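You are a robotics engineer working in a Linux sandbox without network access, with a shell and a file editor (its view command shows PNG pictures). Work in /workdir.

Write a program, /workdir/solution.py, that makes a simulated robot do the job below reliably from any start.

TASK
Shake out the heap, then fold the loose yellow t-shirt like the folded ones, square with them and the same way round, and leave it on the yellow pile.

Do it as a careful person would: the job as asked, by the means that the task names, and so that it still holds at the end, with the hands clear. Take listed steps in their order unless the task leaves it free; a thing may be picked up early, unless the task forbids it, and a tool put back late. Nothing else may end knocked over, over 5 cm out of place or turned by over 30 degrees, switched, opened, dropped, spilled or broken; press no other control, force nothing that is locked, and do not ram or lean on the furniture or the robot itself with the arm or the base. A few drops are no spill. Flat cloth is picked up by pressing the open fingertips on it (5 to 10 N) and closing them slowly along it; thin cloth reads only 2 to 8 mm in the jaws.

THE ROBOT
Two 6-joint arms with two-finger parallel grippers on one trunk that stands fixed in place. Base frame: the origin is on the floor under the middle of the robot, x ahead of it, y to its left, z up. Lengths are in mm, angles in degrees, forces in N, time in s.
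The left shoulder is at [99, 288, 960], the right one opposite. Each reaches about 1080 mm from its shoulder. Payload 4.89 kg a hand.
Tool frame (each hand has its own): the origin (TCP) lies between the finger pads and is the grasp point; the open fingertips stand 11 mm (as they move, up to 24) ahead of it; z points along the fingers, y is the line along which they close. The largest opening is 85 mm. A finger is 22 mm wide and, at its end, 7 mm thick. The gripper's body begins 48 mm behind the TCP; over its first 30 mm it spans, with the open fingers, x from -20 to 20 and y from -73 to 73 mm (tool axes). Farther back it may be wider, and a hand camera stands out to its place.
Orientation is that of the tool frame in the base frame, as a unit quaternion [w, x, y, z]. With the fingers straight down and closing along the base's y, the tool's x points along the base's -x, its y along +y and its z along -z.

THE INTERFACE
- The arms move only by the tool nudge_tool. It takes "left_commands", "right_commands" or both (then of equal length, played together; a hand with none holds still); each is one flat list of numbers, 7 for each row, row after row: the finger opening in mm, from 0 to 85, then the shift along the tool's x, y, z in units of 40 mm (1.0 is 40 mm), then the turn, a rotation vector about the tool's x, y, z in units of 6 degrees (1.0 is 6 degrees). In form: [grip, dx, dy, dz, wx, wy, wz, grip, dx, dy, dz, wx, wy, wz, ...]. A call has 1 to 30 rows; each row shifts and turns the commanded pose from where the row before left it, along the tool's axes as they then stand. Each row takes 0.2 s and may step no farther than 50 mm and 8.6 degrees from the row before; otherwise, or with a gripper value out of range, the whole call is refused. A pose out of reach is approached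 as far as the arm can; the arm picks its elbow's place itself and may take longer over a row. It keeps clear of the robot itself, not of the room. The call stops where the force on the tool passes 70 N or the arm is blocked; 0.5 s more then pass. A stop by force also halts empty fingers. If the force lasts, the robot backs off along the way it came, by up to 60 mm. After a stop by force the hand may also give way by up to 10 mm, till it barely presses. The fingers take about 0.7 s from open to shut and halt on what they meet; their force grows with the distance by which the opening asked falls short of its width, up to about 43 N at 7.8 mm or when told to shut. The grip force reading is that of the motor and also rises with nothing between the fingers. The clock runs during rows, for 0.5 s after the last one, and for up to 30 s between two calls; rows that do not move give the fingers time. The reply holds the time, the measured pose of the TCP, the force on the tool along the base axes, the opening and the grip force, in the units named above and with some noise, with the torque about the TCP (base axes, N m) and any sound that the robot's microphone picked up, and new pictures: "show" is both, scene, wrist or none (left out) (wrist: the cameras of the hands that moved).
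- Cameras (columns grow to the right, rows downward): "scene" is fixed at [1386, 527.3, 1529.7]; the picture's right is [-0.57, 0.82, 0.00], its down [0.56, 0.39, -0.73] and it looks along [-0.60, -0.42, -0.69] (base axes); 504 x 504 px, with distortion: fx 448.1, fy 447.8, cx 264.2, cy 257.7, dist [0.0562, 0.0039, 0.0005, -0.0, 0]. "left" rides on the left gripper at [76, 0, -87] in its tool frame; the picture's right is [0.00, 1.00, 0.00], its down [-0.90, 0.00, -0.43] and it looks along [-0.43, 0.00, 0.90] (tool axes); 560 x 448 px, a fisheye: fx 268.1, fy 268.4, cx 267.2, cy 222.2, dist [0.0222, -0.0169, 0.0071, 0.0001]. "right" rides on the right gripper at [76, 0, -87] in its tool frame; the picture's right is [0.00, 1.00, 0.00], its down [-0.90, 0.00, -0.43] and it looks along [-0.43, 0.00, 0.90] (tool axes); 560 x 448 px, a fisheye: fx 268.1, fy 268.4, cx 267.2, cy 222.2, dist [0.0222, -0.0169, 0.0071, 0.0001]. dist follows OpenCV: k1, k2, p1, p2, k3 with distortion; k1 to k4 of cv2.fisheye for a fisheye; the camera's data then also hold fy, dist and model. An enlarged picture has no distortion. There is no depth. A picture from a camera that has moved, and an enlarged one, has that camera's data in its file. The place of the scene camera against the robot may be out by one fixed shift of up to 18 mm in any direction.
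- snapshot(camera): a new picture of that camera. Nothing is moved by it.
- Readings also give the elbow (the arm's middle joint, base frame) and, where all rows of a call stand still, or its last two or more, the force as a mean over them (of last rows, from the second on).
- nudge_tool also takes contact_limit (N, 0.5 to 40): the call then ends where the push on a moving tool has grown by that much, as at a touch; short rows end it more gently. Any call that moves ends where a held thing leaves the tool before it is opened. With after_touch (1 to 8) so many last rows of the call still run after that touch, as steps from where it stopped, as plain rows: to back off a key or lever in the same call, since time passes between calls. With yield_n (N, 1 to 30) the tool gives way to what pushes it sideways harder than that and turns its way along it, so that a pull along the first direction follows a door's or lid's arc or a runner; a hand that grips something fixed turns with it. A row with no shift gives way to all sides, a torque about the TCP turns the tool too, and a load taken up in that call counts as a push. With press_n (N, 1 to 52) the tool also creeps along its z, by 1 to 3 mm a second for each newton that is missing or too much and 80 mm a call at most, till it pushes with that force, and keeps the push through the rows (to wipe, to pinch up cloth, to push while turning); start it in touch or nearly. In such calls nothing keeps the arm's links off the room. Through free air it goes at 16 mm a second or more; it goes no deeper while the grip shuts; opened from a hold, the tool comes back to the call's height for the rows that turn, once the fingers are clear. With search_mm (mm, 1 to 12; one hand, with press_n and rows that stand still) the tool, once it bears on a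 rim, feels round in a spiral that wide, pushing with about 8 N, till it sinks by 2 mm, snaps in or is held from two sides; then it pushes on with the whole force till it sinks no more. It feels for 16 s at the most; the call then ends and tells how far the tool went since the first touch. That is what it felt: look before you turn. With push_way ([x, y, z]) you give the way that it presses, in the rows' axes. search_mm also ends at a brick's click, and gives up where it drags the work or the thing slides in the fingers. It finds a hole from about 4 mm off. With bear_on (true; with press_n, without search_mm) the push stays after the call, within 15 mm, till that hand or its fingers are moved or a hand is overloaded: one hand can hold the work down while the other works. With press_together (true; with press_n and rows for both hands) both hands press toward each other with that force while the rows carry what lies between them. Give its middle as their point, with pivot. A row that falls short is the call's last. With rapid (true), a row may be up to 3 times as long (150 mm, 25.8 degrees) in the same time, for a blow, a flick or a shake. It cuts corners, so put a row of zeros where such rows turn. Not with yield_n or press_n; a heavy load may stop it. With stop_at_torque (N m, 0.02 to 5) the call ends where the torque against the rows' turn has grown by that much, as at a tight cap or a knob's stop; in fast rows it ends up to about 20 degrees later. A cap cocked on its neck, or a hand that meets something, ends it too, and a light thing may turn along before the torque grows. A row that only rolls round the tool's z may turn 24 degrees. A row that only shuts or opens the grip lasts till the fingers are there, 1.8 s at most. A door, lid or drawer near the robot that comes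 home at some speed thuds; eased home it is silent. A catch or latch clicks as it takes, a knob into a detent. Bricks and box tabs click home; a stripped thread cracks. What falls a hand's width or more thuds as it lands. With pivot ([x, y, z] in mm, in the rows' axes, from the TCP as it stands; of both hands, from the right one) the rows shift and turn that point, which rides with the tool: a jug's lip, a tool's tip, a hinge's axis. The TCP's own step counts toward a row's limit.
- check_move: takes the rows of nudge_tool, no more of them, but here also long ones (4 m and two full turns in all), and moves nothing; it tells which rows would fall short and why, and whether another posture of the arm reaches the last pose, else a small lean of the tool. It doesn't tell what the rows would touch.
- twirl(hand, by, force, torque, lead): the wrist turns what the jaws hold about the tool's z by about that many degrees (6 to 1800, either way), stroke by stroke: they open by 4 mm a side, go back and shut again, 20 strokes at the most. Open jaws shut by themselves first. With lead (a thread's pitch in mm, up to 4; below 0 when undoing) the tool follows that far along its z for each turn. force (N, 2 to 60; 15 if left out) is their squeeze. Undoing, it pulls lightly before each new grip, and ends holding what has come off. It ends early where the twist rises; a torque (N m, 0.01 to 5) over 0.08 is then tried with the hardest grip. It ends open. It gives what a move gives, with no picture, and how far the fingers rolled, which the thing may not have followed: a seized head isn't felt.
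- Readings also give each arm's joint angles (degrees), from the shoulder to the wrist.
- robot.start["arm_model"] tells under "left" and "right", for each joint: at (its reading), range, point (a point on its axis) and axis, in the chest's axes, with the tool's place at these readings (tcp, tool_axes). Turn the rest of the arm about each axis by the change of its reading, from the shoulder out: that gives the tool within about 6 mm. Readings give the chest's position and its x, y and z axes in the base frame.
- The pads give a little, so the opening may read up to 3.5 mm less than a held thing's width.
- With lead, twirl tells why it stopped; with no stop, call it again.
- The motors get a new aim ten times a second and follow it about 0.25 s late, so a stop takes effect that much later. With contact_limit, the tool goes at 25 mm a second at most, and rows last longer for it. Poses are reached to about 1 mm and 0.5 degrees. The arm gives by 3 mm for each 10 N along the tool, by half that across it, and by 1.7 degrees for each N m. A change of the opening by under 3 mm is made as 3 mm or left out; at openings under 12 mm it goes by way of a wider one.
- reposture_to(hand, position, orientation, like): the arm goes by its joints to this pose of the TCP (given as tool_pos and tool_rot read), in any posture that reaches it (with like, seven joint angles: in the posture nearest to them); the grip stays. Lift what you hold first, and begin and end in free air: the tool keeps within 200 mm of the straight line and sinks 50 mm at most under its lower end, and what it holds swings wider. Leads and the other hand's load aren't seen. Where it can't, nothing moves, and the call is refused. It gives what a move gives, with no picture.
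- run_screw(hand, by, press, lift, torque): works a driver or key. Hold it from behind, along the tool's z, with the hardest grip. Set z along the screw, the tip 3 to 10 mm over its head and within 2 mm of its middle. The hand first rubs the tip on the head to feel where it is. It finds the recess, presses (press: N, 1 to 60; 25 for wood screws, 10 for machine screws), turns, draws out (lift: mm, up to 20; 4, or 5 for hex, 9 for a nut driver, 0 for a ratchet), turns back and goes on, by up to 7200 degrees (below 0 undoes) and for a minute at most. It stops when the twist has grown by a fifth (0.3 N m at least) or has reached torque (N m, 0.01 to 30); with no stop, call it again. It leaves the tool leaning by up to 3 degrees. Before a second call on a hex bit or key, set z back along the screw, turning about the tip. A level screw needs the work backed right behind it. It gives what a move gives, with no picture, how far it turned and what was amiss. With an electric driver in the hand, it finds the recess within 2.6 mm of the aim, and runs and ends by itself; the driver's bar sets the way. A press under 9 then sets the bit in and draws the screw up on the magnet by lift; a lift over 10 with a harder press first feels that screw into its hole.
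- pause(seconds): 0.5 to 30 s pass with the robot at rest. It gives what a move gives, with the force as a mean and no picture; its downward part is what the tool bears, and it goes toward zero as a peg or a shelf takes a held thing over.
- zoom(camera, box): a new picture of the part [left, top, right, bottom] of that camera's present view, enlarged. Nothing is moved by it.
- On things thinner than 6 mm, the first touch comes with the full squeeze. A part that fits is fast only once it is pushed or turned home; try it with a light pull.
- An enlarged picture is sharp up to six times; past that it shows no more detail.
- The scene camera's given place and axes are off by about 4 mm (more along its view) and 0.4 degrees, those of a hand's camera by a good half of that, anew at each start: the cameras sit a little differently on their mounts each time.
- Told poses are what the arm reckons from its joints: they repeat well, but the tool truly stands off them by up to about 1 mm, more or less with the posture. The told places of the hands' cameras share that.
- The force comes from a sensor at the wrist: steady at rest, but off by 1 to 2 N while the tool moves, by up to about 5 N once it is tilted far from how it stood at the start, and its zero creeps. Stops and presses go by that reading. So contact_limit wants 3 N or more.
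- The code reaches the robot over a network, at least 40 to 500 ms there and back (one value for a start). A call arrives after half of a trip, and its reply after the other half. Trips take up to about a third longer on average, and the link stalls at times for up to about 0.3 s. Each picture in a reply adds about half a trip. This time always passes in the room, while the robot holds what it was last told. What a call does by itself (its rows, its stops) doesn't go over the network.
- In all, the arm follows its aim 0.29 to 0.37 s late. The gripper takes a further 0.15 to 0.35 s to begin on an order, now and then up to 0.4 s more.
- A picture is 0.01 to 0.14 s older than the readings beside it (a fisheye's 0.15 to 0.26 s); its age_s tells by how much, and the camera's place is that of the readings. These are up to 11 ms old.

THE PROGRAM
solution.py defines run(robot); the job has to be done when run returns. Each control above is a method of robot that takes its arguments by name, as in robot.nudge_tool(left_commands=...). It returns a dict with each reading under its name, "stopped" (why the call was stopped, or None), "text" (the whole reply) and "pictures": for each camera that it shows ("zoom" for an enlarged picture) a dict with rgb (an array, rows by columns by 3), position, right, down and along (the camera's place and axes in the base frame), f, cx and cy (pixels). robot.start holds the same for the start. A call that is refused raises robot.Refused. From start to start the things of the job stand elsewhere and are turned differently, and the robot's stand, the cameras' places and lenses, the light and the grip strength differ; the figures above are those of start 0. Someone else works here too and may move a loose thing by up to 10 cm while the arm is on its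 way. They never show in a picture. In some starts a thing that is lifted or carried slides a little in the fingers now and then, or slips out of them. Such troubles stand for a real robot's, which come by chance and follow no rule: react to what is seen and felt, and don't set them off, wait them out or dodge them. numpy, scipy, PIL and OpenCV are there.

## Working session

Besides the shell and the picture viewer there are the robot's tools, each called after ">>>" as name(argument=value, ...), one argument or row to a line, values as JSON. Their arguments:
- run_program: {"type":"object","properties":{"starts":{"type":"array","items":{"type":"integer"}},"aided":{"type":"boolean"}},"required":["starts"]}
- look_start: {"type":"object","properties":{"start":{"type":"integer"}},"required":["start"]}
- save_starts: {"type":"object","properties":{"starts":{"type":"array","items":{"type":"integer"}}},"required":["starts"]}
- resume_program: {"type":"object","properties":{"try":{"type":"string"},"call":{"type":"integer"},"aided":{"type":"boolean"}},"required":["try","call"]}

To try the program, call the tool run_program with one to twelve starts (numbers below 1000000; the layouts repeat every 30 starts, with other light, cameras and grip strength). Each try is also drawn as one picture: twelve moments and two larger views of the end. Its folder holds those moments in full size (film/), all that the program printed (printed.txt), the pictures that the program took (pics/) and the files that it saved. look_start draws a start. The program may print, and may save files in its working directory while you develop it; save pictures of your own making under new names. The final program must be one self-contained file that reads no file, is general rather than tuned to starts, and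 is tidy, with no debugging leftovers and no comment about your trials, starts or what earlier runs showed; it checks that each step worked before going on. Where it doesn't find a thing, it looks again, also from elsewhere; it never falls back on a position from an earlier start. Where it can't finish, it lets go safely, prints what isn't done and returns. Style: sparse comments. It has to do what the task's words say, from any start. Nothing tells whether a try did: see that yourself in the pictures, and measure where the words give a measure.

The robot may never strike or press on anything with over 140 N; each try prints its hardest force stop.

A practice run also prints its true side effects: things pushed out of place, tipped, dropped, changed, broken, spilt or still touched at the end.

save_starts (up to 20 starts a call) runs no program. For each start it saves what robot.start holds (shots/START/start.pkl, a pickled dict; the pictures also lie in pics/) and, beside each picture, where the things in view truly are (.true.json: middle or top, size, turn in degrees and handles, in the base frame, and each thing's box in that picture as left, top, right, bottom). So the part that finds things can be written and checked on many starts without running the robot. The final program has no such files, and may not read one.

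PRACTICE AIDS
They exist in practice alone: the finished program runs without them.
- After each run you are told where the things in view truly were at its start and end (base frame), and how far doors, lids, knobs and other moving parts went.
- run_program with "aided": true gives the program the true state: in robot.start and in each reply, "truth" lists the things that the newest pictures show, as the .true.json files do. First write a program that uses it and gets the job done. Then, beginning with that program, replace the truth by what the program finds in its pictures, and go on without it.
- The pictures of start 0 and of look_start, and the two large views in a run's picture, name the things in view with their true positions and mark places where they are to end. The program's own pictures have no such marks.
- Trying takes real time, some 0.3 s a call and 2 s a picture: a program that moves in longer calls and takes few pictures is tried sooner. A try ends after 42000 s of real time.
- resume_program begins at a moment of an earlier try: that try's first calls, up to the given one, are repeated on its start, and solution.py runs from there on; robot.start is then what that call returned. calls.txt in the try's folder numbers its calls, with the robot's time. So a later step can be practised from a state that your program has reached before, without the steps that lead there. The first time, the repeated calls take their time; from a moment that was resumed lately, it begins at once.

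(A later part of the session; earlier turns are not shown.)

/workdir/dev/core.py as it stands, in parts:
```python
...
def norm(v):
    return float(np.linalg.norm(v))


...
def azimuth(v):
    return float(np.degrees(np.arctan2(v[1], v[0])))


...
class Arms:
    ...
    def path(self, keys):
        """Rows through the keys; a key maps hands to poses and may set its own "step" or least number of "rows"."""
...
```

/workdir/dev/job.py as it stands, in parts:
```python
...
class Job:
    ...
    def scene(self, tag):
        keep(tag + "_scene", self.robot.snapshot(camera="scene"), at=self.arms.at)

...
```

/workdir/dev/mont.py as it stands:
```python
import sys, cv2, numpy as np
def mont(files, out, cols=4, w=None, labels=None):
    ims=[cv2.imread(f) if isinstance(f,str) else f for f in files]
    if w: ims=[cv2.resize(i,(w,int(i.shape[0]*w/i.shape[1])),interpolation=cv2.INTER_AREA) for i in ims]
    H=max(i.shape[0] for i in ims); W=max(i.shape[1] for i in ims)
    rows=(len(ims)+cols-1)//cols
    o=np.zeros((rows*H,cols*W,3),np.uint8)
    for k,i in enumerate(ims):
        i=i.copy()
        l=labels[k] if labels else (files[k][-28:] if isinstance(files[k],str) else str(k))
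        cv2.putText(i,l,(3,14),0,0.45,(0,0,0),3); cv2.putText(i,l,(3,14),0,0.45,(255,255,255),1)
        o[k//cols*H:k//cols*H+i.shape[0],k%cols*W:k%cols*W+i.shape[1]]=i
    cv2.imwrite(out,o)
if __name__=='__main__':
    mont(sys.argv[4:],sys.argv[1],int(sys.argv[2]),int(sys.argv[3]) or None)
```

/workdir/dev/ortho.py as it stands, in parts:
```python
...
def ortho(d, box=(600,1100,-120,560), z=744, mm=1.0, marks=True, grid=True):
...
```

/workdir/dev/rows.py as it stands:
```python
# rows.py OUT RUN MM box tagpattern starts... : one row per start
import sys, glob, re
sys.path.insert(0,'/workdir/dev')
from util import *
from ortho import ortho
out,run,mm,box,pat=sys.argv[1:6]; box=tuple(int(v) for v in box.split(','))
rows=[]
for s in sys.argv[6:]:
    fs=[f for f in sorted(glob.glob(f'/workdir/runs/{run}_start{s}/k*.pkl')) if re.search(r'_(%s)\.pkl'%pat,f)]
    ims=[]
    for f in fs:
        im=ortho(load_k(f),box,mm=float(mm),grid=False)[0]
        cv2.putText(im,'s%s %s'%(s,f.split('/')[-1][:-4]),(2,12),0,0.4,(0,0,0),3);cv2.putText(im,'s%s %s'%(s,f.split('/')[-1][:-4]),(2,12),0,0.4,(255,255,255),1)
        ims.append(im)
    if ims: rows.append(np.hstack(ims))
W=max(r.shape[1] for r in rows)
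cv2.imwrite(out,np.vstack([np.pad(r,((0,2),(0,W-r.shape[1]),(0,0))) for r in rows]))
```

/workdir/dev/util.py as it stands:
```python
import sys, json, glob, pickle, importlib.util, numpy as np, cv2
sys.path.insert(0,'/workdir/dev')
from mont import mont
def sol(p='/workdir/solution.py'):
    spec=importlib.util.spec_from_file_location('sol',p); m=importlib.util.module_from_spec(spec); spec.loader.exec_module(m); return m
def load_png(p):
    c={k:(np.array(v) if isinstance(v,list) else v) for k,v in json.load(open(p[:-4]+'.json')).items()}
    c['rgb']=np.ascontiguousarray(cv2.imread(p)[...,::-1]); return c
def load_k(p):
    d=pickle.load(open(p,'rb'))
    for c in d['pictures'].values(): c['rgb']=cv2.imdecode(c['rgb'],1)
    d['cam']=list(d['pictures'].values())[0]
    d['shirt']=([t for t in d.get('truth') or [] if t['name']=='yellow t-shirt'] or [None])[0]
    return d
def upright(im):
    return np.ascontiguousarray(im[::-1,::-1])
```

View /workdir/start0/pics/000_scene.png

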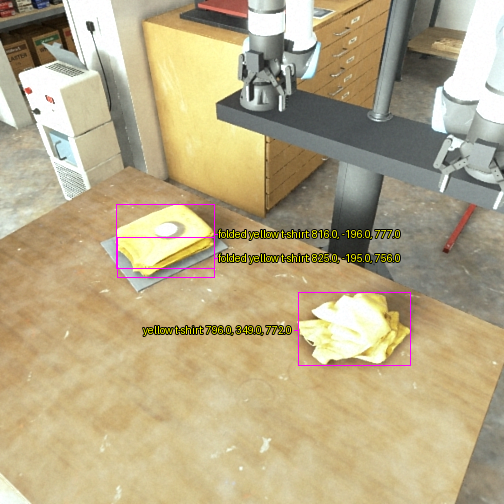

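```bash
cd /workdir; python3 dev/rows.py view/a.png 011 1.6 560,1110,-140,480 'spread|side|half' 1 3 7 2>&1 | tail -2; python3 -c "
import cv2; print(cv2.imread('/workdir/view/a.png').shape)"; cat runs/011_start3/log.txt | cut -c1-260
```

```text
(1038, 3492, 3)
variant {'hem': 1, 'shake': 0, 'half': 65, 'stack': 'u'}
  call n=9/9  t=2.5 (+2.5, real 7) l [800, 200, 1160] e1 F[0, 0, 0] g85.1 r [816, -250, 1080] e0 F[0, 0, 1] g85.1 
      T [[802, 397, 741], [821, 348, 742], [804, 241, 741], [738, 392, 741]] [790.0, 319.0, 783.0] 0.2 849.0
PIC 1 pile t=None ([[802, 397, 741], [821, 348, 742], [804, 241, 741], [738, 392, 741]], [790.0, 319.0, 783.0], 0.2, 849.0)
pile [800.1, -192.5] 352.57 753.44 0.97 128.0
PIC 2 spread t=None ([[802, 397, 741], [821, 348, 742], [804, 241, 741], [738, 392, 741]], [790.0, 319.0, 783.0], 0.2, 849.0)
fit [982.0, 106.4] 99.78 136.13 0.19 1304.0 hem [0.0, 0.0] neck 0.0
step ['left'] trail
pinch left [805.2, 254.1, 758.3, 56.7, 0.0, 0.0, 60.0]
  call n=11/11  t=5.9 (+3.4, real 42) l [805, 254, 761] e1 F[-1, -1, 4] g60.4 r [816, -250, 1080] e0 F[0, 0, 0] g85.1 
      T [[802, 397, 741], [821, 348, 742], [805, 241, 741], [738, 392, 741]] [789.0, 318.0, 781.0] 0.2 848.0
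  call n=8/8 {'press_n': 7} t=9.7 (+3.8, real 165) l [804, 253, 765] e1 F[-2, 1, 13] g4.3 r [816, -250, 1080] e0 F[0, 0, 0] g85.1 
      T [[802, 397, 741], [822, 347, 742], [799, 243, 741], [738, 392, 741]] [798.0, 303.0, 774.0] 0.19 840.0
  call n=30/30  t=17.0 (+7.3, real 274) l [699, 19, 774] e3 F[0, 0, 0] g45.5 r [825, -192, 1080] e1 F[0, 0, 0] g85.1 
      T [[916, 367, 747], [744, 238, 742], [691, 5, 741], [822, 409, 753]] [720.0, 198.0, 753.0] 0.34 787.0
  call n=11/11  t=19.9 (+2.9, real 16) l [799, 201, 1159] e2 F[0, 0, 0] g85.1 r [826, -192, 1080] e1 F[0, 0, 0] g85.1 
      T [[916, 367, 747], [744, 238, 742], [691, 5, 741], [822, 409, 753]] [720.0, 198.0, 753.0] 0.34 787.0
PIC 3 spread t=None ([[916, 367, 747], [744, 238, 742], [691, 5, 741], [822, 409, 753]], [720.0, 198.0, 753.0], 0.34, 787.0)
fit [774.4, 423.5] 249.77 226.79 0.33 788.0 hem [1.0, 0.0] neck 0.23
step ['left', 'right'] {'drop': 300, 'give': 90, 'right_end': (945, 0), 'angle': 0}
pinch left [828.8, 391.8, 758.3, 67.4, 0.0, 0.0, 60.0] right [699.8, 12.1, 758.3, 42.1, 0.0, 0.0, 60.0]
  call n=12/12  t=23.3 (+3.4, real 24) l [829, 392, 760] e0 F[0, 0, 4] g60.4 r [700, 13, 760] e1 F[0, 0, 1] g60.4 
      T [[916, 367, 747], [744, 238, 742], [691, 5, 741], [821, 409, 752]] [720.0, 198.0, 753.0] 0.34 787.0
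  call n=4/8 {'press_n': 7} t=25.7 (+2.4, real 68) l [830, 391, 766] e2 F[0, -1, 3] g5.0 r [700, 12, 764] e2 F[0, -1, 3] g3.6 stopped in row 8 (right hand): the held thing left the tool; the commanded pose is now the measured one
      T [[896, 384, 747], [744, 238, 742], [694, 6, 742], [835, 406, 753]] [720.0, 198.0, 753.0] 0.32 787.0
  call n=4/4 {'press_n': 7} t=27.2 (+1.5, real 72) l [830, 392, 766] e2 F[1, 1, 6] g4.0 r [700, 13, 764] e2 F[0, 2, 9] g3.6 
      T [[895, 385, 746], [744, 238, 742], [694, 6, 742], [834, 408, 753]] [719.0, 198.0, 753.0] 0.32 787.0
  call n=10/10  t=29.9 (+2.7, real 117) l [670, 372, 1163] e2 F[0, 0, 0] g4.0 r [670, -3, 1162] e1 F[0, 0, 0] g3.6 
      T [[675, 347, 860], [669, 51, 850], [667, -11, 1140], [669, 388, 1151]] [633.0, 166.0, 1081.0] 0.2 1176.0
  call n=8/12 {'contact_limit': 4} t=32.8 (+2.9, real 135) l [669, 415, 1163] e2 F[0, -3, 0] g4.0 r [670, -47, 1163] e1 F[0, 3, 0] g3.6 stopped in row 12 (left hand): the force on the tool changed by as much as was asked; the commanded pose now lies on the row
      T [[662, 340, 879], [673, 52, 868], [667, -54, 1140], [669, 431, 1151]] [630.0, 171.0, 1177.0] 0.18 1192.0
span 401.15 451.71
  call n=9/9 {'rapid': True} t=35.4 (+2.6, real 131) l [626, 452, 1080] e2 F[0, -3, 0] g4.0 r [624, 0, 1079] e1 F[0, 2, 0] g3.6 
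      T [[601, 383, 792], [607, 92, 782], [621, -8, 1057], [625, 468, 1067]] [581.0, 212.0, 1076.0] 0.19 1096.0
PIC 4 hang_scene t=None ([[601, 383, 791], [608, 92, 781], [621, -8, 1057], [625, 469, 1067]], [581.0, 213.0, 1077.0], 0.19, 1095.0)
  call n=26/26  t=42.0 (+6.6, real 204) l [801, 202, 1160] e2 F[0, 0, 0] g85.1 r [825, -194, 1082] e2 F[0, 0, 0] g84.8 
      T [[671, 374, 750], [692, 74, 742], [944, -4, 752], [941, 472, 754]] [886.0, 238.0, 746.0] 0.69 772.0
PIC 5 spread t=None ([[671, 374, 750], [692, 74, 742], [944, -4, 752], [941, 472, 754]], [886.0, 238.0, 746.0], 0.69, 772.0)
fit [671.0, 217.6] 3.95 480.2 0.69 1932.0 hem [1.0, 1.0] neck 0.0
step ['left', 'right'] {'drop': 420, 'give': 25, 'right_end': array([969.4109907,  13.1256672]), 'angle': -10, 'shake': 0, 'sweep': 1}
pinch left [687.1, 359.3, 760.5, -86.1, 0.0, -0.0, 48.0] right [708.9, 83.2, 760.5, 93.9, -0.0, 0.0, 48.0]
  call n=15/15  t=46.1 (+4.1, real 60) l [687, 361, 764] e2 F[0, 0, 3] g48.5 r [710, 82, 763] e2 F[0, 0, 4] g47.9 
      T [[672, 375, 748], [692, 74, 743], [944, -4, 752], [941, 472, 754]] [886.0, 238.0, 746.0] 0.69 772.0
  call n=8/8 {'press_n': 7} t=49.2 (+3.1, real 299) l [688, 362, 766] e2 F[2, -2, 9] g4.3 r [711, 80, 766] e2 F[1, 2, 7] g4.0 
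      T [[687, 374, 743], [710, 77, 746], [940, -6, 753], [930, 470, 753]] [871.0, 236.0, 746.0] 0.65 771.0
  call n=10/10  t=51.9 (+2.7, real 225) l [694, 267, 1208] e2 F[0, 0, 0] g4.0 r [649, 16, 1209] e3 F[0, 1, 0] g4.0 
      T [[695, 279, 1184], [648, 12, 1189], [606, -40, 869], [699, 303, 868]] [664.0, 130.0, 792.0] 0.17 1207.0
  call n=6/6 {'contact_limit': 4} t=53.8 (+1.9, real 152) l [699, 291, 1207] e2 F[-1, -2, 0] g4.0 r [643, -11, 1207] e1 F[1, 2, 0] g4.0 
      T [[700, 303, 1184], [641, -15, 1188], [615, -28, 862], [686, 320, 870]] [656.0, 134.0, 797.0] 0.13 1206.0
span 283.03 298.03
  call n=5/5  t=55.7 (+1.9, real 120) l [590, 383, 1199] e2 F[0, -1, 1] g4.0 r [536, 91, 1198] e1 F[1, 0, 0] g4.0 
      T [[591, 395, 1176], [534, 87, 1178], [481, 59, 855], [558, 422, 862]] [510.0, 240.0, 789.0] 0.16 1196.0
PIC 6 hang_scene t=None ([[591, 395, 1175], [535, 87, 1178], [490, 59, 853], [566, 418, 860]], [522.0, 238.0, 788.0], 0.14, 1196.0)
  call n=30/30  t=63.3 (+7.6, real 345) l [876, 231, 1064] e2 F[-1, 0, 0] g85.1 r [875, -132, 1010] e2 F[0, 0, 1] g85.1 
      T [[1028, 310, 751], [971, 14, 764], [666, -25, 746], [737, 421, 744]] [617.0, 215.0, 742.0] 0.91 768.0
  call n=4/4  t=64.8 (+1.5, real 6) l [801, 200, 1159] e2 F[0, 0, 0] g84.8 r [825, -193, 1078] e2 F[0, 0, 0] g85.1 
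      T [[1028, 310, 751], [971, 14, 764], [666, -25, 746], [737, 421, 744]] [617.0, 215.0, 742.0] 0.91 768.0
PIC 7 spread t=None ([[1028, 310, 751], [971, 14, 764], [666, -25, 746], [737, 421, 744]], [617.0, 215.0, 742.0], 0.91, 768.0)
fit [1026.1, 145.6] 168.97 864.16 0.92 80.0 hem [1.0, 1.0] neck 0.57
pinch left [971.2, 18.6, 761.1, -54.8, 16.1, -22.9, 60.0] right [676.5, -23.5, 760.8, 68.5, 7.3, 18.6, 60.0]
  call n=12/12  t=68.3 (+3.5, real 38) l [970, 18, 764] e2 F[0, 1, 5] g60.4 r [676, -22, 762] e2 F[0, 1, 0] g60.4 
      T [[1027, 310, 751], [977, 14, 764], [666, -25, 746], [737, 421, 744]] [617.0, 215.0, 742.0] 0.91 768.0
  call n=8/8 {'press_n': 7} t=71.6 (+3.3, real 196) l [969, 20, 768] e2 F[0, 3, 12] g5.0 r [675, -24, 766] e3 F[-1, 1, 10] g3.6 
      T [[1033, 294, 752], [975, 13, 771], [675, -24, 751], [742, 421, 747]] [626.0, 202.0, 742.0] 0.87 771.0
  call n=26/26  t=78.2 (+6.6, real 325) l [805, 198, 1161] e5 F[0, 0, 0] g84.8 r [826, -193, 1079] e1 F[0, 1, 0] g85.1 
      T [[1036, 296, 752], [1003, 64, 757], [754, 262, 758], [742, 421, 747]] [627.0, 202.0, 742.0] 0.68 781.0
PIC 8 side t=None ([[1036, 296, 752], [1003, 64, 757], [754, 262, 758], [742, 421, 747]], [627.0, 202.0, 742.0], 0.68, 781.0)
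fit [1040.0, 137.4] 172.59 515.36 0.68 548.0 [[-158.0, 100.0], [-164.0, 88.0], [-171.0, 81.0], [-243.0, 68.0], [-166.0, 57.0]]
pinch left [1023.9, 278.9, 760.8, -3.4, 20.0, -1.2, 60.0] right [714.3, 356.5, 761.1, 47.6, 21.6, 23.6, 60.0]
  call n=16/16  t=82.4 (+4.2, real 41) l [1024, 280, 764] e2 F[-1, 0, 5] g60.4 r [714, 357, 764] e1 F[0, 2, 2] g60.4 
      T [[1034, 296, 753], [1003, 64, 757], [754, 262, 758], [744, 422, 747]] [627.0, 202.0, 742.0] 0.68 781.0
  call n=8/8 {'press_n': 7} t=85.3 (+2.9, real 112) l [1022, 280, 769] e2 F[1, 1, 7] g6.9 r [714, 355, 768] e4 F[2, 2, 7] g3.3 
      T [[1033, 282, 755], [1003, 72, 756], [750, 271, 758], [735, 430, 749]] [625.0, 206.0, 742.0] 0.66 781.0
  call n=27/27  t=92.5 (+7.2, real 197) l [802, 198, 1160] e3 F[-1, 0, 0] g84.8 r [829, -192, 1079] e3 F[-1, 1, 0] g85.1 
      T [[1010, 214, 776], [999, 74, 755], [741, 240, 757], [701, 289, 751]] [619.0, 197.0, 742.0] 0.46 781.0
PIC 9 side t=None ([[1010, 214, 776], [999, 74, 755], [741, 240, 757], [701, 289, 751]], [619.0, 197.0, 742.0], 0.46, 781.0)
fit [1022.6, 147.8] 168.2 461.88 0.84 712.0 [[-99.0, 105.0], [-91.0, 96.0], [-72.0, 95.0], [-71.0, 96.0], [-33.0, 95.0]]
pinch left [638.5, 272.4, 757.3, -17.8, 61.9, -19.9, 60.0] right [608.3, 128.1, 757.3, -5.8, 64.7, -6.6, 60.0]
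  call n=13/13  t=96.0 (+3.5, real 27) l [638, 273, 762] e3 F[0, 0, 7] g60.1 r [608, 127, 759] e1 F[-1, 0, 4] g60.1 
      T [[1010, 214, 776], [999, 74, 755], [741, 240, 757], [701, 289, 751]] [619.0, 197.0, 742.0] 0.46 780.0
  call n=8/8 {'press_n': 7, 'push_way': [0.906, -0.0, 0.423]} t=98.3 (+2.3, real 110) l [633, 275, 762] e2 F[1, -2, 5] g1.7 r [603, 128, 761] e1 F[1, 1, 8] g2.3 
      T [[1007, 207, 773], [1000, 75, 755], [733, 237, 757], [709, 300, 747]] [620.0, 176.0, 742.0] 0.47 782.0
  call n=23/23  t=103.7 (+5.4, real 457) l [833, 232, 783] e1 F[-1, -1, 1] g1.7 r [803, 87, 786] e2 F[0, 1, 3] g2.3 
      T [[833, 197, 751], [828, 77, 749], [751, 232, 758], [717, 327, 748]] [797.0, 138.0, 767.0] 0.28 784.0
PIC 10 half_scene t=None ([[833, 197, 751], [828, 77, 749], [751, 232, 758], [717, 327, 748]], [797.0, 138.0, 767.0], 0.28, 784.0)
  call n=13/13  t=108.8 (+5.1, real 135) l [804, 199, 1159] e5 F[0, 0, 0] g85.1 r [826, -191, 1082] e3 F[0, 0, 0] g85.1 
      T [[834, 197, 750], [829, 79, 748], [750, 233, 758], [723, 328, 744]] [809.0, 147.0, 772.0] 0.29 802.0
PIC 11 pile t=None ([[834, 197, 750], [829, 79, 748], [750, 233, 758], [723, 328, 744]], [809.0, 147.0, 772.0], 0.29, 802.0)
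pile [798.0, -192.0] -7.62 773.62 0.97 64.0
PIC 12 half t=None ([[834, 197, 750], [829, 79, 748], [750, 233, 758], [723, 328, 744]], [809.0, 147.0, 772.0], 0.29, 802.0)
fit [760.1, 166.9] 349.98 219.27 0.93 6516.0
pinch left [829.9, 245.8, 760.6, -10.0, -0.7, -3.9, 60.0] right [799.0, 70.7, 760.6, -10.0, 0.7, 3.9, 60.0]
  call n=11/11  t=112.1 (+3.3, real 43) l [832, 245, 764] e3 F[1, 0, 6] g60.7 r [800, 72, 766] e4 F[-1, 1, 7] g60.7 
      T [[834, 194, 744], [828, 77, 747], [751, 233, 757], [723, 328, 745]] [808.0, 136.0, 759.0] 0.29 782.0
  call n=8/8 {'press_n': 7} t=115.6 (+3.5, real 127) l [830, 243, 771] e3 F[0, -6, 9] g6.9 r [799, 73, 771] e1 F[2, 5, 7] g4.0 
      T [[835, 208, 746], [824, 71, 750], [754, 234, 759], [725, 328, 744]] [808.0, 131.0, 756.0] 0.27 784.0
  call n=15/15  t=119.3 (+3.7, real 132) l [686, -88, 992] e4 F[-1, -6, 0] g6.3 r [665, -262, 997] e2 F[1, 6, 0] g3.6 
      T [[699, -111, 951], [691, -267, 971], [634, -119, 919], [680, -50, 873]] [677.0, -202.0, 974.0] 0.17 990.0
PIC 13 carry_scene t=None ([[699, -111, 951], [691, -267, 971], [634, -119, 919], [680, -57, 872]], [677.0, -202.0, 974.0], 0.17, 990.0)
  call n=20/20  t=125.7 (+6.4, real 125) l [701, 202, 1053] e4 F[0, 0, 1] g85.1 r [826, -193, 1081] e2 F[0, 0, 1] g84.8 
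      T [[874, -141, 795], [868, -294, 798], [782, -128, 805], [755, -60, 742]] [876.0, -224.0, 815.0] 0.3 834.0
PIC 14 end t=None ([[874, -141, 795], [868, -294, 798], [782, -128, 805], [755, -60, 742]], [876.0, -224.0, 815.0], 0.3, 834.0)
pile [771.3, -177.9] 76.65 133.23 0.98 11364.0
PIC 15 end_scene t=None ([[874, -141, 795], [868, -294, 798], [782, -128, 805], [755, -60, 742]], [876.0, -224.0, 815.0], 0.3, 834.0)
```

View /workdir/view/a.png

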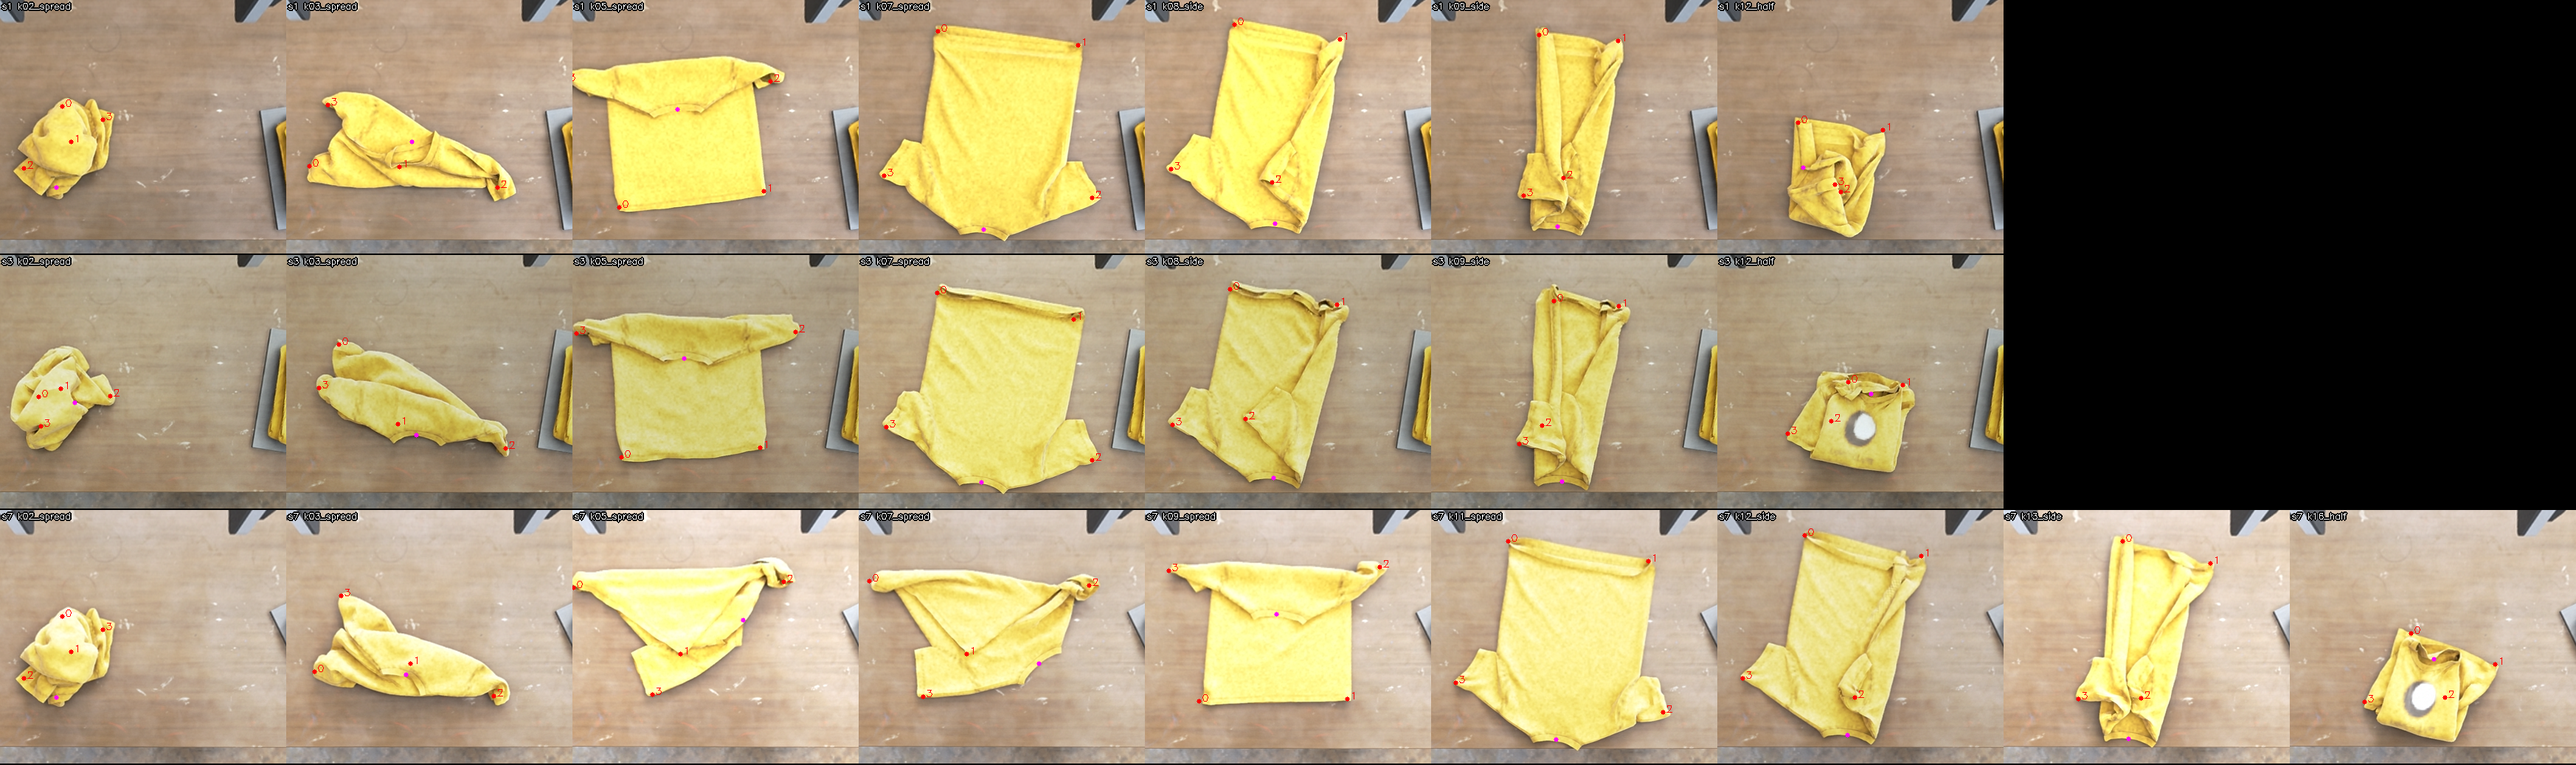

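```bash
cd /workdir; which gcc cc g++ clang tcc as ld rustc go java node 2>/dev/null; python3 -V; python3 -m pip list 2>/dev/null | head -40; python3 - <<'E'
import pickle
s=pickle.load(open('/workdir/shots/0/start.pkl','rb'))
for j in s['arm_model']['left']['joints'] if isinstance(s['arm_model']['left'],dict) and 'joints' in s['arm_model']['left'] else [s['arm_model']['left']]: print(j)
E
python3 - <<'E'
import sys; sys.path.insert(0,'/workdir/dev')
from util import *
ims=[];names=[]
for s,fs in ((3,['k04_hang_scene','k06_hang_scene','k10_half_scene','k13_carry_scene','k15_end_scene','k14_end']),(7,None)):
    files=[f'/workdir/runs/011_start{s}/{f}.pkl' for f in fs] if fs else sorted(glob.glob(f'/workdir/runs/011_start{s}/k*scene.pkl'))[-5:]+glob.glob(f'/workdir/runs/011_start{s}/k*_end.pkl')
    for f in files:
        im=load_k(f)['cam']['rgb'][...,::-1]
        if 'scene' in f: im=im[60:420,60:480]
        ims.append(cv2.resize(im,(560,480),interpolation=cv2.INTER_CUBIC)); names.append(f[-24:-4])
mont(ims,'/workdir/view/a.png',4,None,names)
E
```

```text
Python 3.13.15
{'at': [-16.57, 10.12, 0.0, 91.6, 101.75, 89.97, -16.56], 'range': [[-170.0, 170.0], [-95.0, 112.0], [0.0, 0.0], [2.0, 164.0], [-66.0, 273.0], [-170.0, 170.0], [-175.0, 175.0]], 'point': [[60.0, 420.0, 0.0], [99.4, 287.7, 0.0], [99.4, 287.7, 0.0], [133.6, 434.6, 418.4], [501.5, 544.1, 338.8], [537.7, 422.3, 338.8], [633.6, 450.8, 238.8]], 'axis': [[0.0, 0.0, -1.0], [-0.2852, 0.9585, 0.0], [0.0, 0.0, 0.0], [-0.2852, 0.9585, 0.0], [0.2852, -0.9585, 0.0], [0.9585, 0.2852, 0.0006], [-0.0007, 0.0003, 1.0]], 'slides': [False, False, False, False, False, False, False], 'tcp': [633.7, 450.8, 96.8], 'tool_axes': [[-1.0, -0.0001, -0.0007], [-0.0001, 1.0, -0.0003], [0.0007, -0.0003, -1.0]]}
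```

View /workdir/view/a.png

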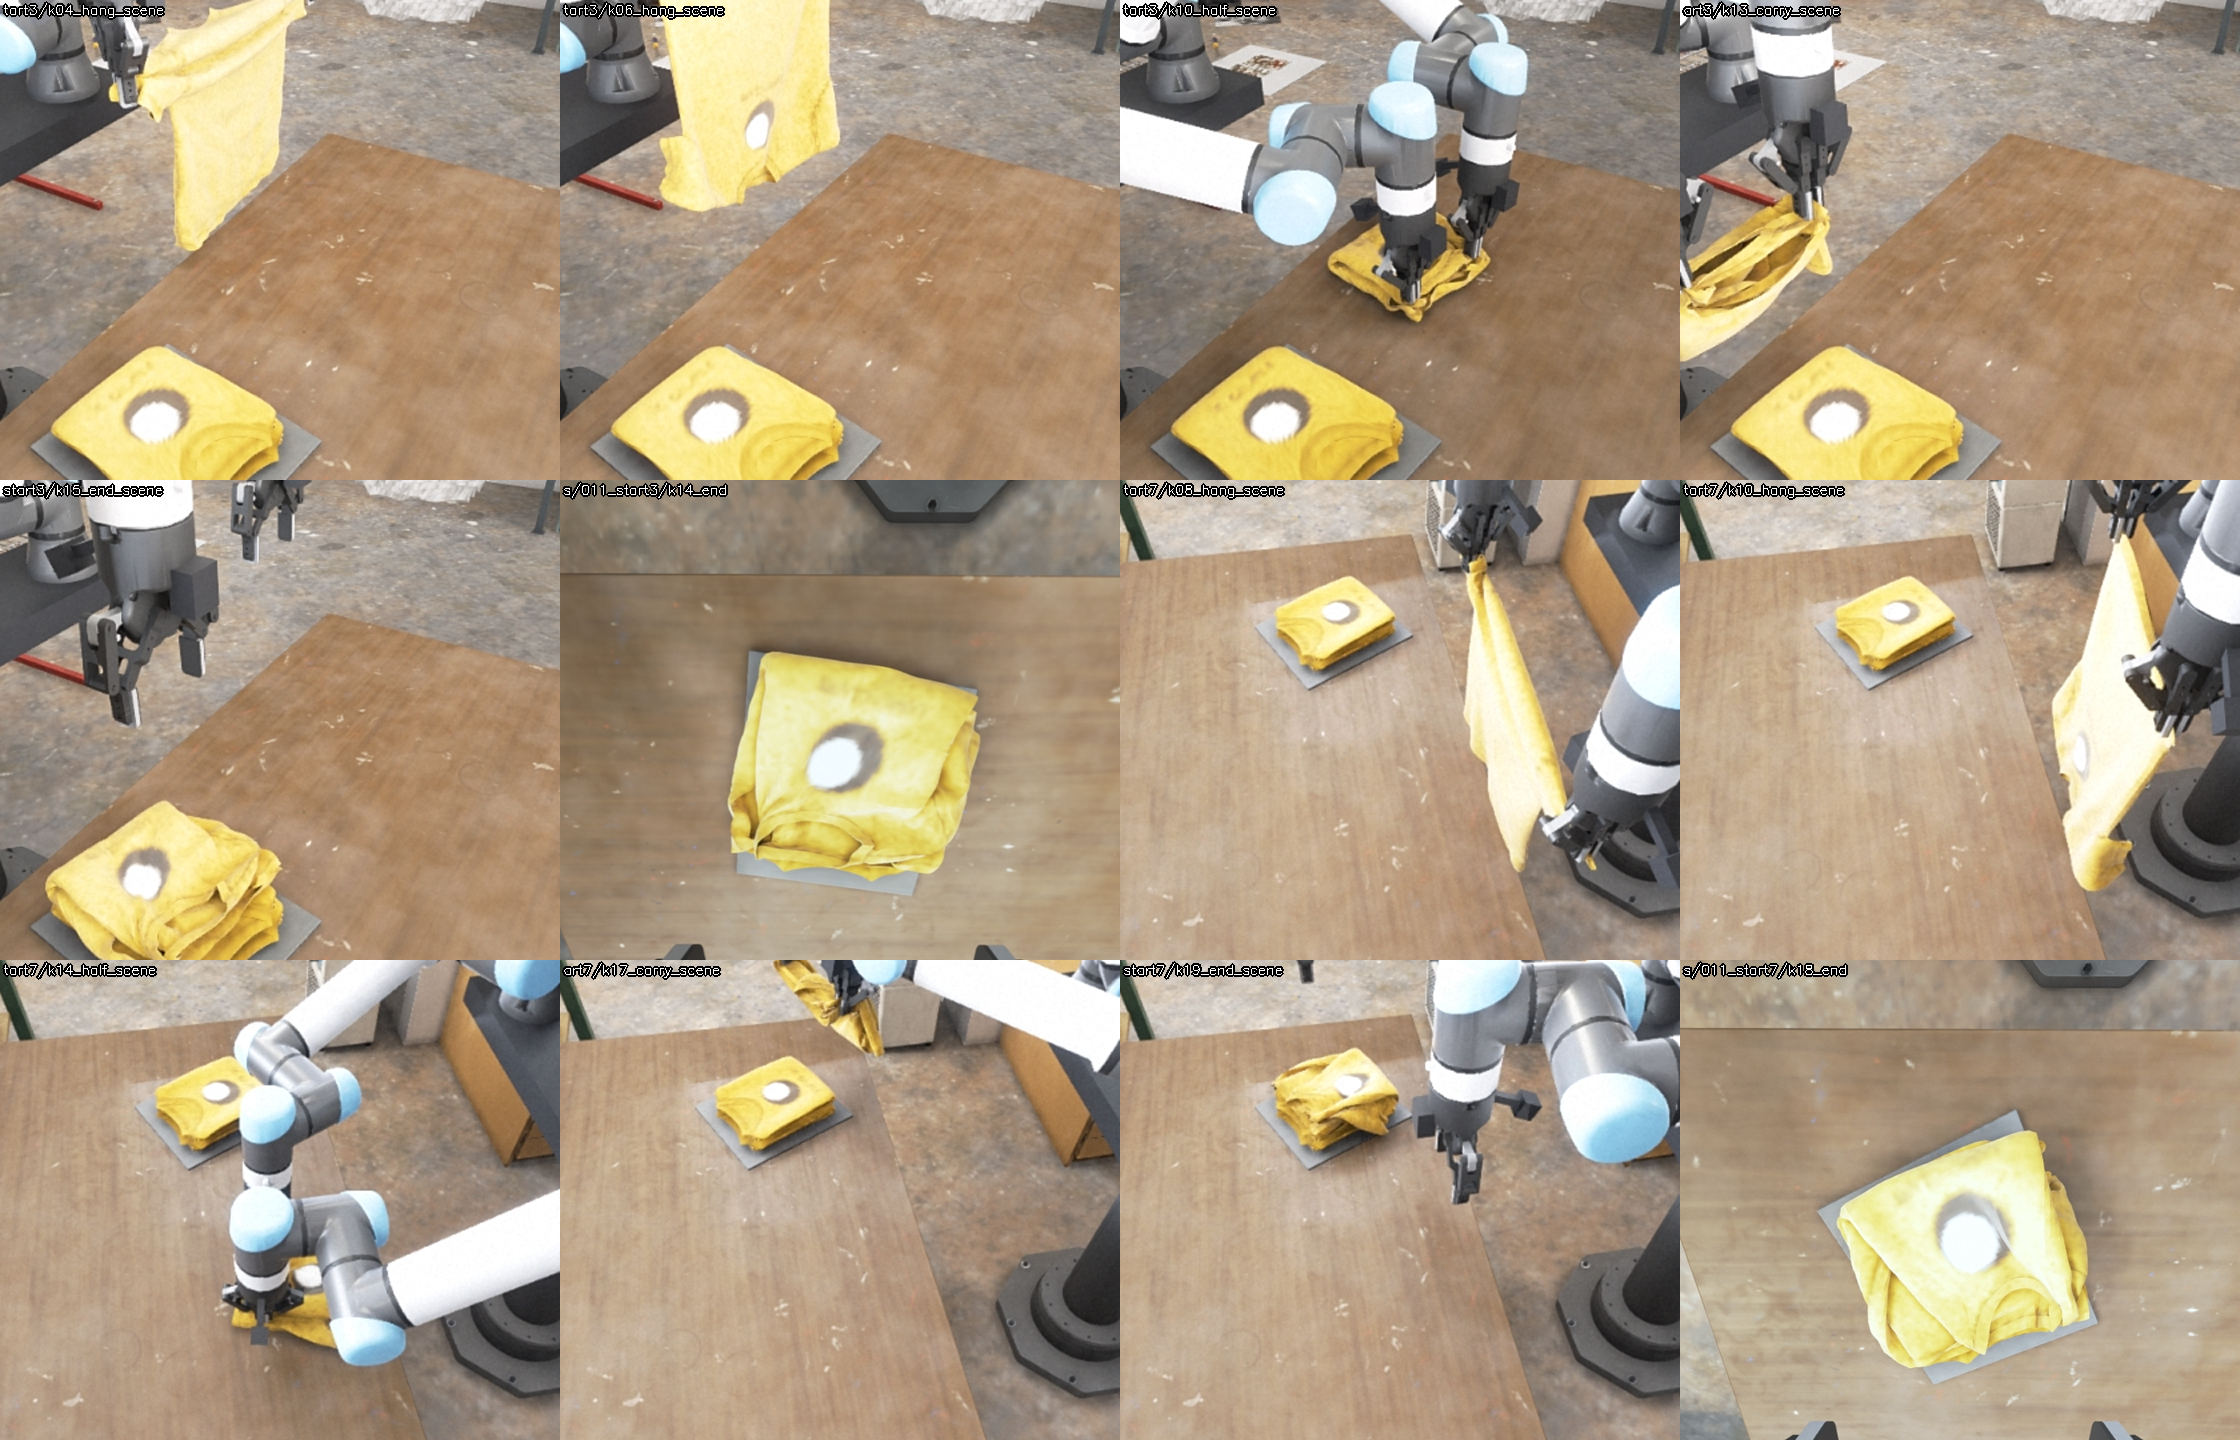

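```bash
cd /workdir; python3 - <<'E'
import sys; sys.path.insert(0,'/workdir/dev')
from util import *
from ortho import ortho
S=sol()
for s in range(20):
    T=[t for c in ('scene','left','right') for t in json.load(open(f'shots/{s}/pics/000_{c}.true.json'))['things']]
    t=[t for t in T if t['name']=='yellow t-shirt'][0]
    c=np.array(t['own_corners']); n=np.array(t['neck'])
    d=c[:,:2]-n[:2]
    p=[t for t in T if t['name']!='yellow t-shirt'][0]
    print(s,np.round(np.linalg.norm(d,axis=1)),c[:,2],'az2',round(S.azimuth(d[2])),'neck',n,'pile',p['top'],p['yaw'])
# table edge
for f in sorted(glob.glob('runs/011_start*/k02_spread.pkl')):
    d=load_k(f); im=ortho(d,(540,660,-50,600),z=740,mm=1.0,marks=False,grid=False)[0].astype(float)
    out=[]
    for a,b in ((0,150),(250,400),(500,650)):
        prof=im[:,a:b].mean(1); g=np.linalg.norm(prof[2:]-prof[:-2],axis=1); out.append(660-1-int(np.argmax(g[40:]))-40)
    print(f,out)
E
```

```text
0 [175. 103.  82. 178.] [742. 741. 741. 741.] az2 -121 neck [886. 322. 742.] pile [856.0, -89.0, 808.0] -108.0
1 [175. 103.  82. 178.] [742. 741. 741. 741.] az2 59 neck [704. 358. 742.] pile [747.0, -98.0, 808.0] -82.0
2 [175. 103.  82. 178.] [742. 741. 741. 741.] az2 59 neck [704. 358. 742.] pile [826.0, -170.0, 808.0] -104.0
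3 [79. 42. 79. 90.] [741. 742. 741. 741.] az2 -80 neck [790. 319. 783.] pile [822.0, -82.0, 808.0] -99.0
4 [175. 103.  82. 178.] [742. 741. 741. 741.] az2 -121 neck [886. 322. 742.] pile [743.0, -160.0, 808.0] -83.0
5 [175. 103.  82. 178.] [742. 741. 741. 741.] az2 59 neck [704. 358. 742.] pile [818.0, -157.0, 808.0] -109.0
6 [79. 42. 79. 90.] [741. 742. 741. 741.] az2 100 neck [800. 361. 783.] pile [800.0, -196.0, 808.0] -75.0
7 [175. 103.  82. 178.] [742. 741. 741. 741.] az2 59 neck [704. 358. 742.] pile [777.0, -160.0, 808.0] -64.0
8 [175. 103.  82. 179.] [742. 741. 741. 741.] az2 59 neck [704. 359. 742.] pile [745.0, -111.0, 808.0] -58.0
9 [79. 42. 79. 90.] [741. 742. 741. 741.] az2 -80 neck [790. 319. 783.] pile [814.0, -112.0, 808.0] -83.0
10 [175. 103.  82. 178.] [742. 741. 741. 741.] az2 59 neck [704. 358. 742.] pile [865.0, -150.0, 808.0] -112.0
11 [175. 103.  82. 178.] [742. 741. 741. 741.] az2 -121 neck [886. 322. 742.] pile [831.0, -182.0, 808.0] -114.0
12 [79. 42. 79. 90.] [741. 742. 741. 741.] az2 -80 neck [790. 319. 783.] pile [769.0, -183.0, 808.0] -73.0
13 [79. 42. 79. 90.] [741. 742. 741. 741.] az2 100 neck [800. 361. 783.] pile [826.0, -174.0, 808.0] -93.0
14 [79. 42. 79. 90.] [741. 742. 741. 741.] az2 -80 neck [790. 319. 783.] pile [789.0, -183.0, 808.0] -93.0
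15 [175. 103.  82. 178.] [742. 741. 741. 741.] az2 59 neck [704. 358. 742.] pile [747.0, -135.0, 808.0] -58.0
16 [79. 42. 79. 90.] [741. 742. 741. 741.] az2 -80 neck [790. 319. 783.] pile [784.0, -146.0, 808.0] -75.0
17 [175. 103.  82. 178.] [742. 741. 741. 741.] az2 -121 neck [886. 322. 742.] pile [840.0, -179.0, 808.0] -104.0
18 [79. 42. 79. 89.] [741. 742. 741. 741.] az2 101 neck [800. 361. 783.] pile [743.0, -95.0, 808.0] -78.0
19 [175. 103.  82. 178.] [742. 741. 741. 741.] az2 59 neck [704. 358. 742.] pile [804.0, -81.0, 808.0] -101.0
runs/011_start0/k02_spread.pkl [589, 592, 593]
runs/011_start1/k02_spread.pkl [589, 591, 590]
runs/011_start10/k02_spread.pkl [590, 593, 593]
runs/011_start12/k02_spread.pkl [592, 593, 592]
runs/011_start2/k02_spread.pkl [590, 592, 593]
runs/011_start3/k02_spread.pkl [595, 597, 596]
runs/011_start4/k02_spread.pkl [597, 597, 598]
runs/011_start5/k02_spread.pkl [594, 596, 596]
runs/011_start6/k02_spread.pkl [595, 597, 597]
runs/011_start7/k02_spread.pkl [596, 597, 596]
runs/011_start8/k02_spread.pkl [596, 598, 597]
runs/011_start9/k02_spread.pkl [592, 593, 595]
```

```bash
cd /workdir; python3 dev/rows.py view/a.png 011 2.6 560,1110,-140,560 'spread' 0 2 4 5 6 8 9 10 12; grep -n "held up\|stopped in" runs/011_start2/log.txt | cut -c1-330 | tail -8
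```

```text
28:  call n=7/12 {'contact_limit': 4} t=33.1 (+2.7, real 125) l [672, 431, 1163] e3 F[0, -3, 0] g3.6 r [671, -43, 1162] e3 F[-1, 2, -1] g6.7 stopped in row 11 (left hand): the force on the tool changed by as much as was asked; the commanded pose now lies on the row's line, as far along as the tool got
46:  call n=2/5 {'contact_limit': 4} t=55.1 (+1.7, real 122) l [697, 266, 1208] e4 F[0, -3, 0] g3.6 r [645, -16, 1207] e1 F[1, 3, -1] g4.4 stopped in row 5 (left hand): the force on the tool changed by as much as was asked; the commanded pose now lies on the row's line, as far along as the tool got
95:  call n=4/8 {'press_n': 7} t=114.0 (+2.6, real 80) l [995, 32, 768] e2 F[0, 0, 1] g4.0 r [715, -11, 766] e2 F[-1, -3, 1] g2.7 stopped in row 8 (right hand): the held thing left the tool; the commanded pose is now the measured one
```

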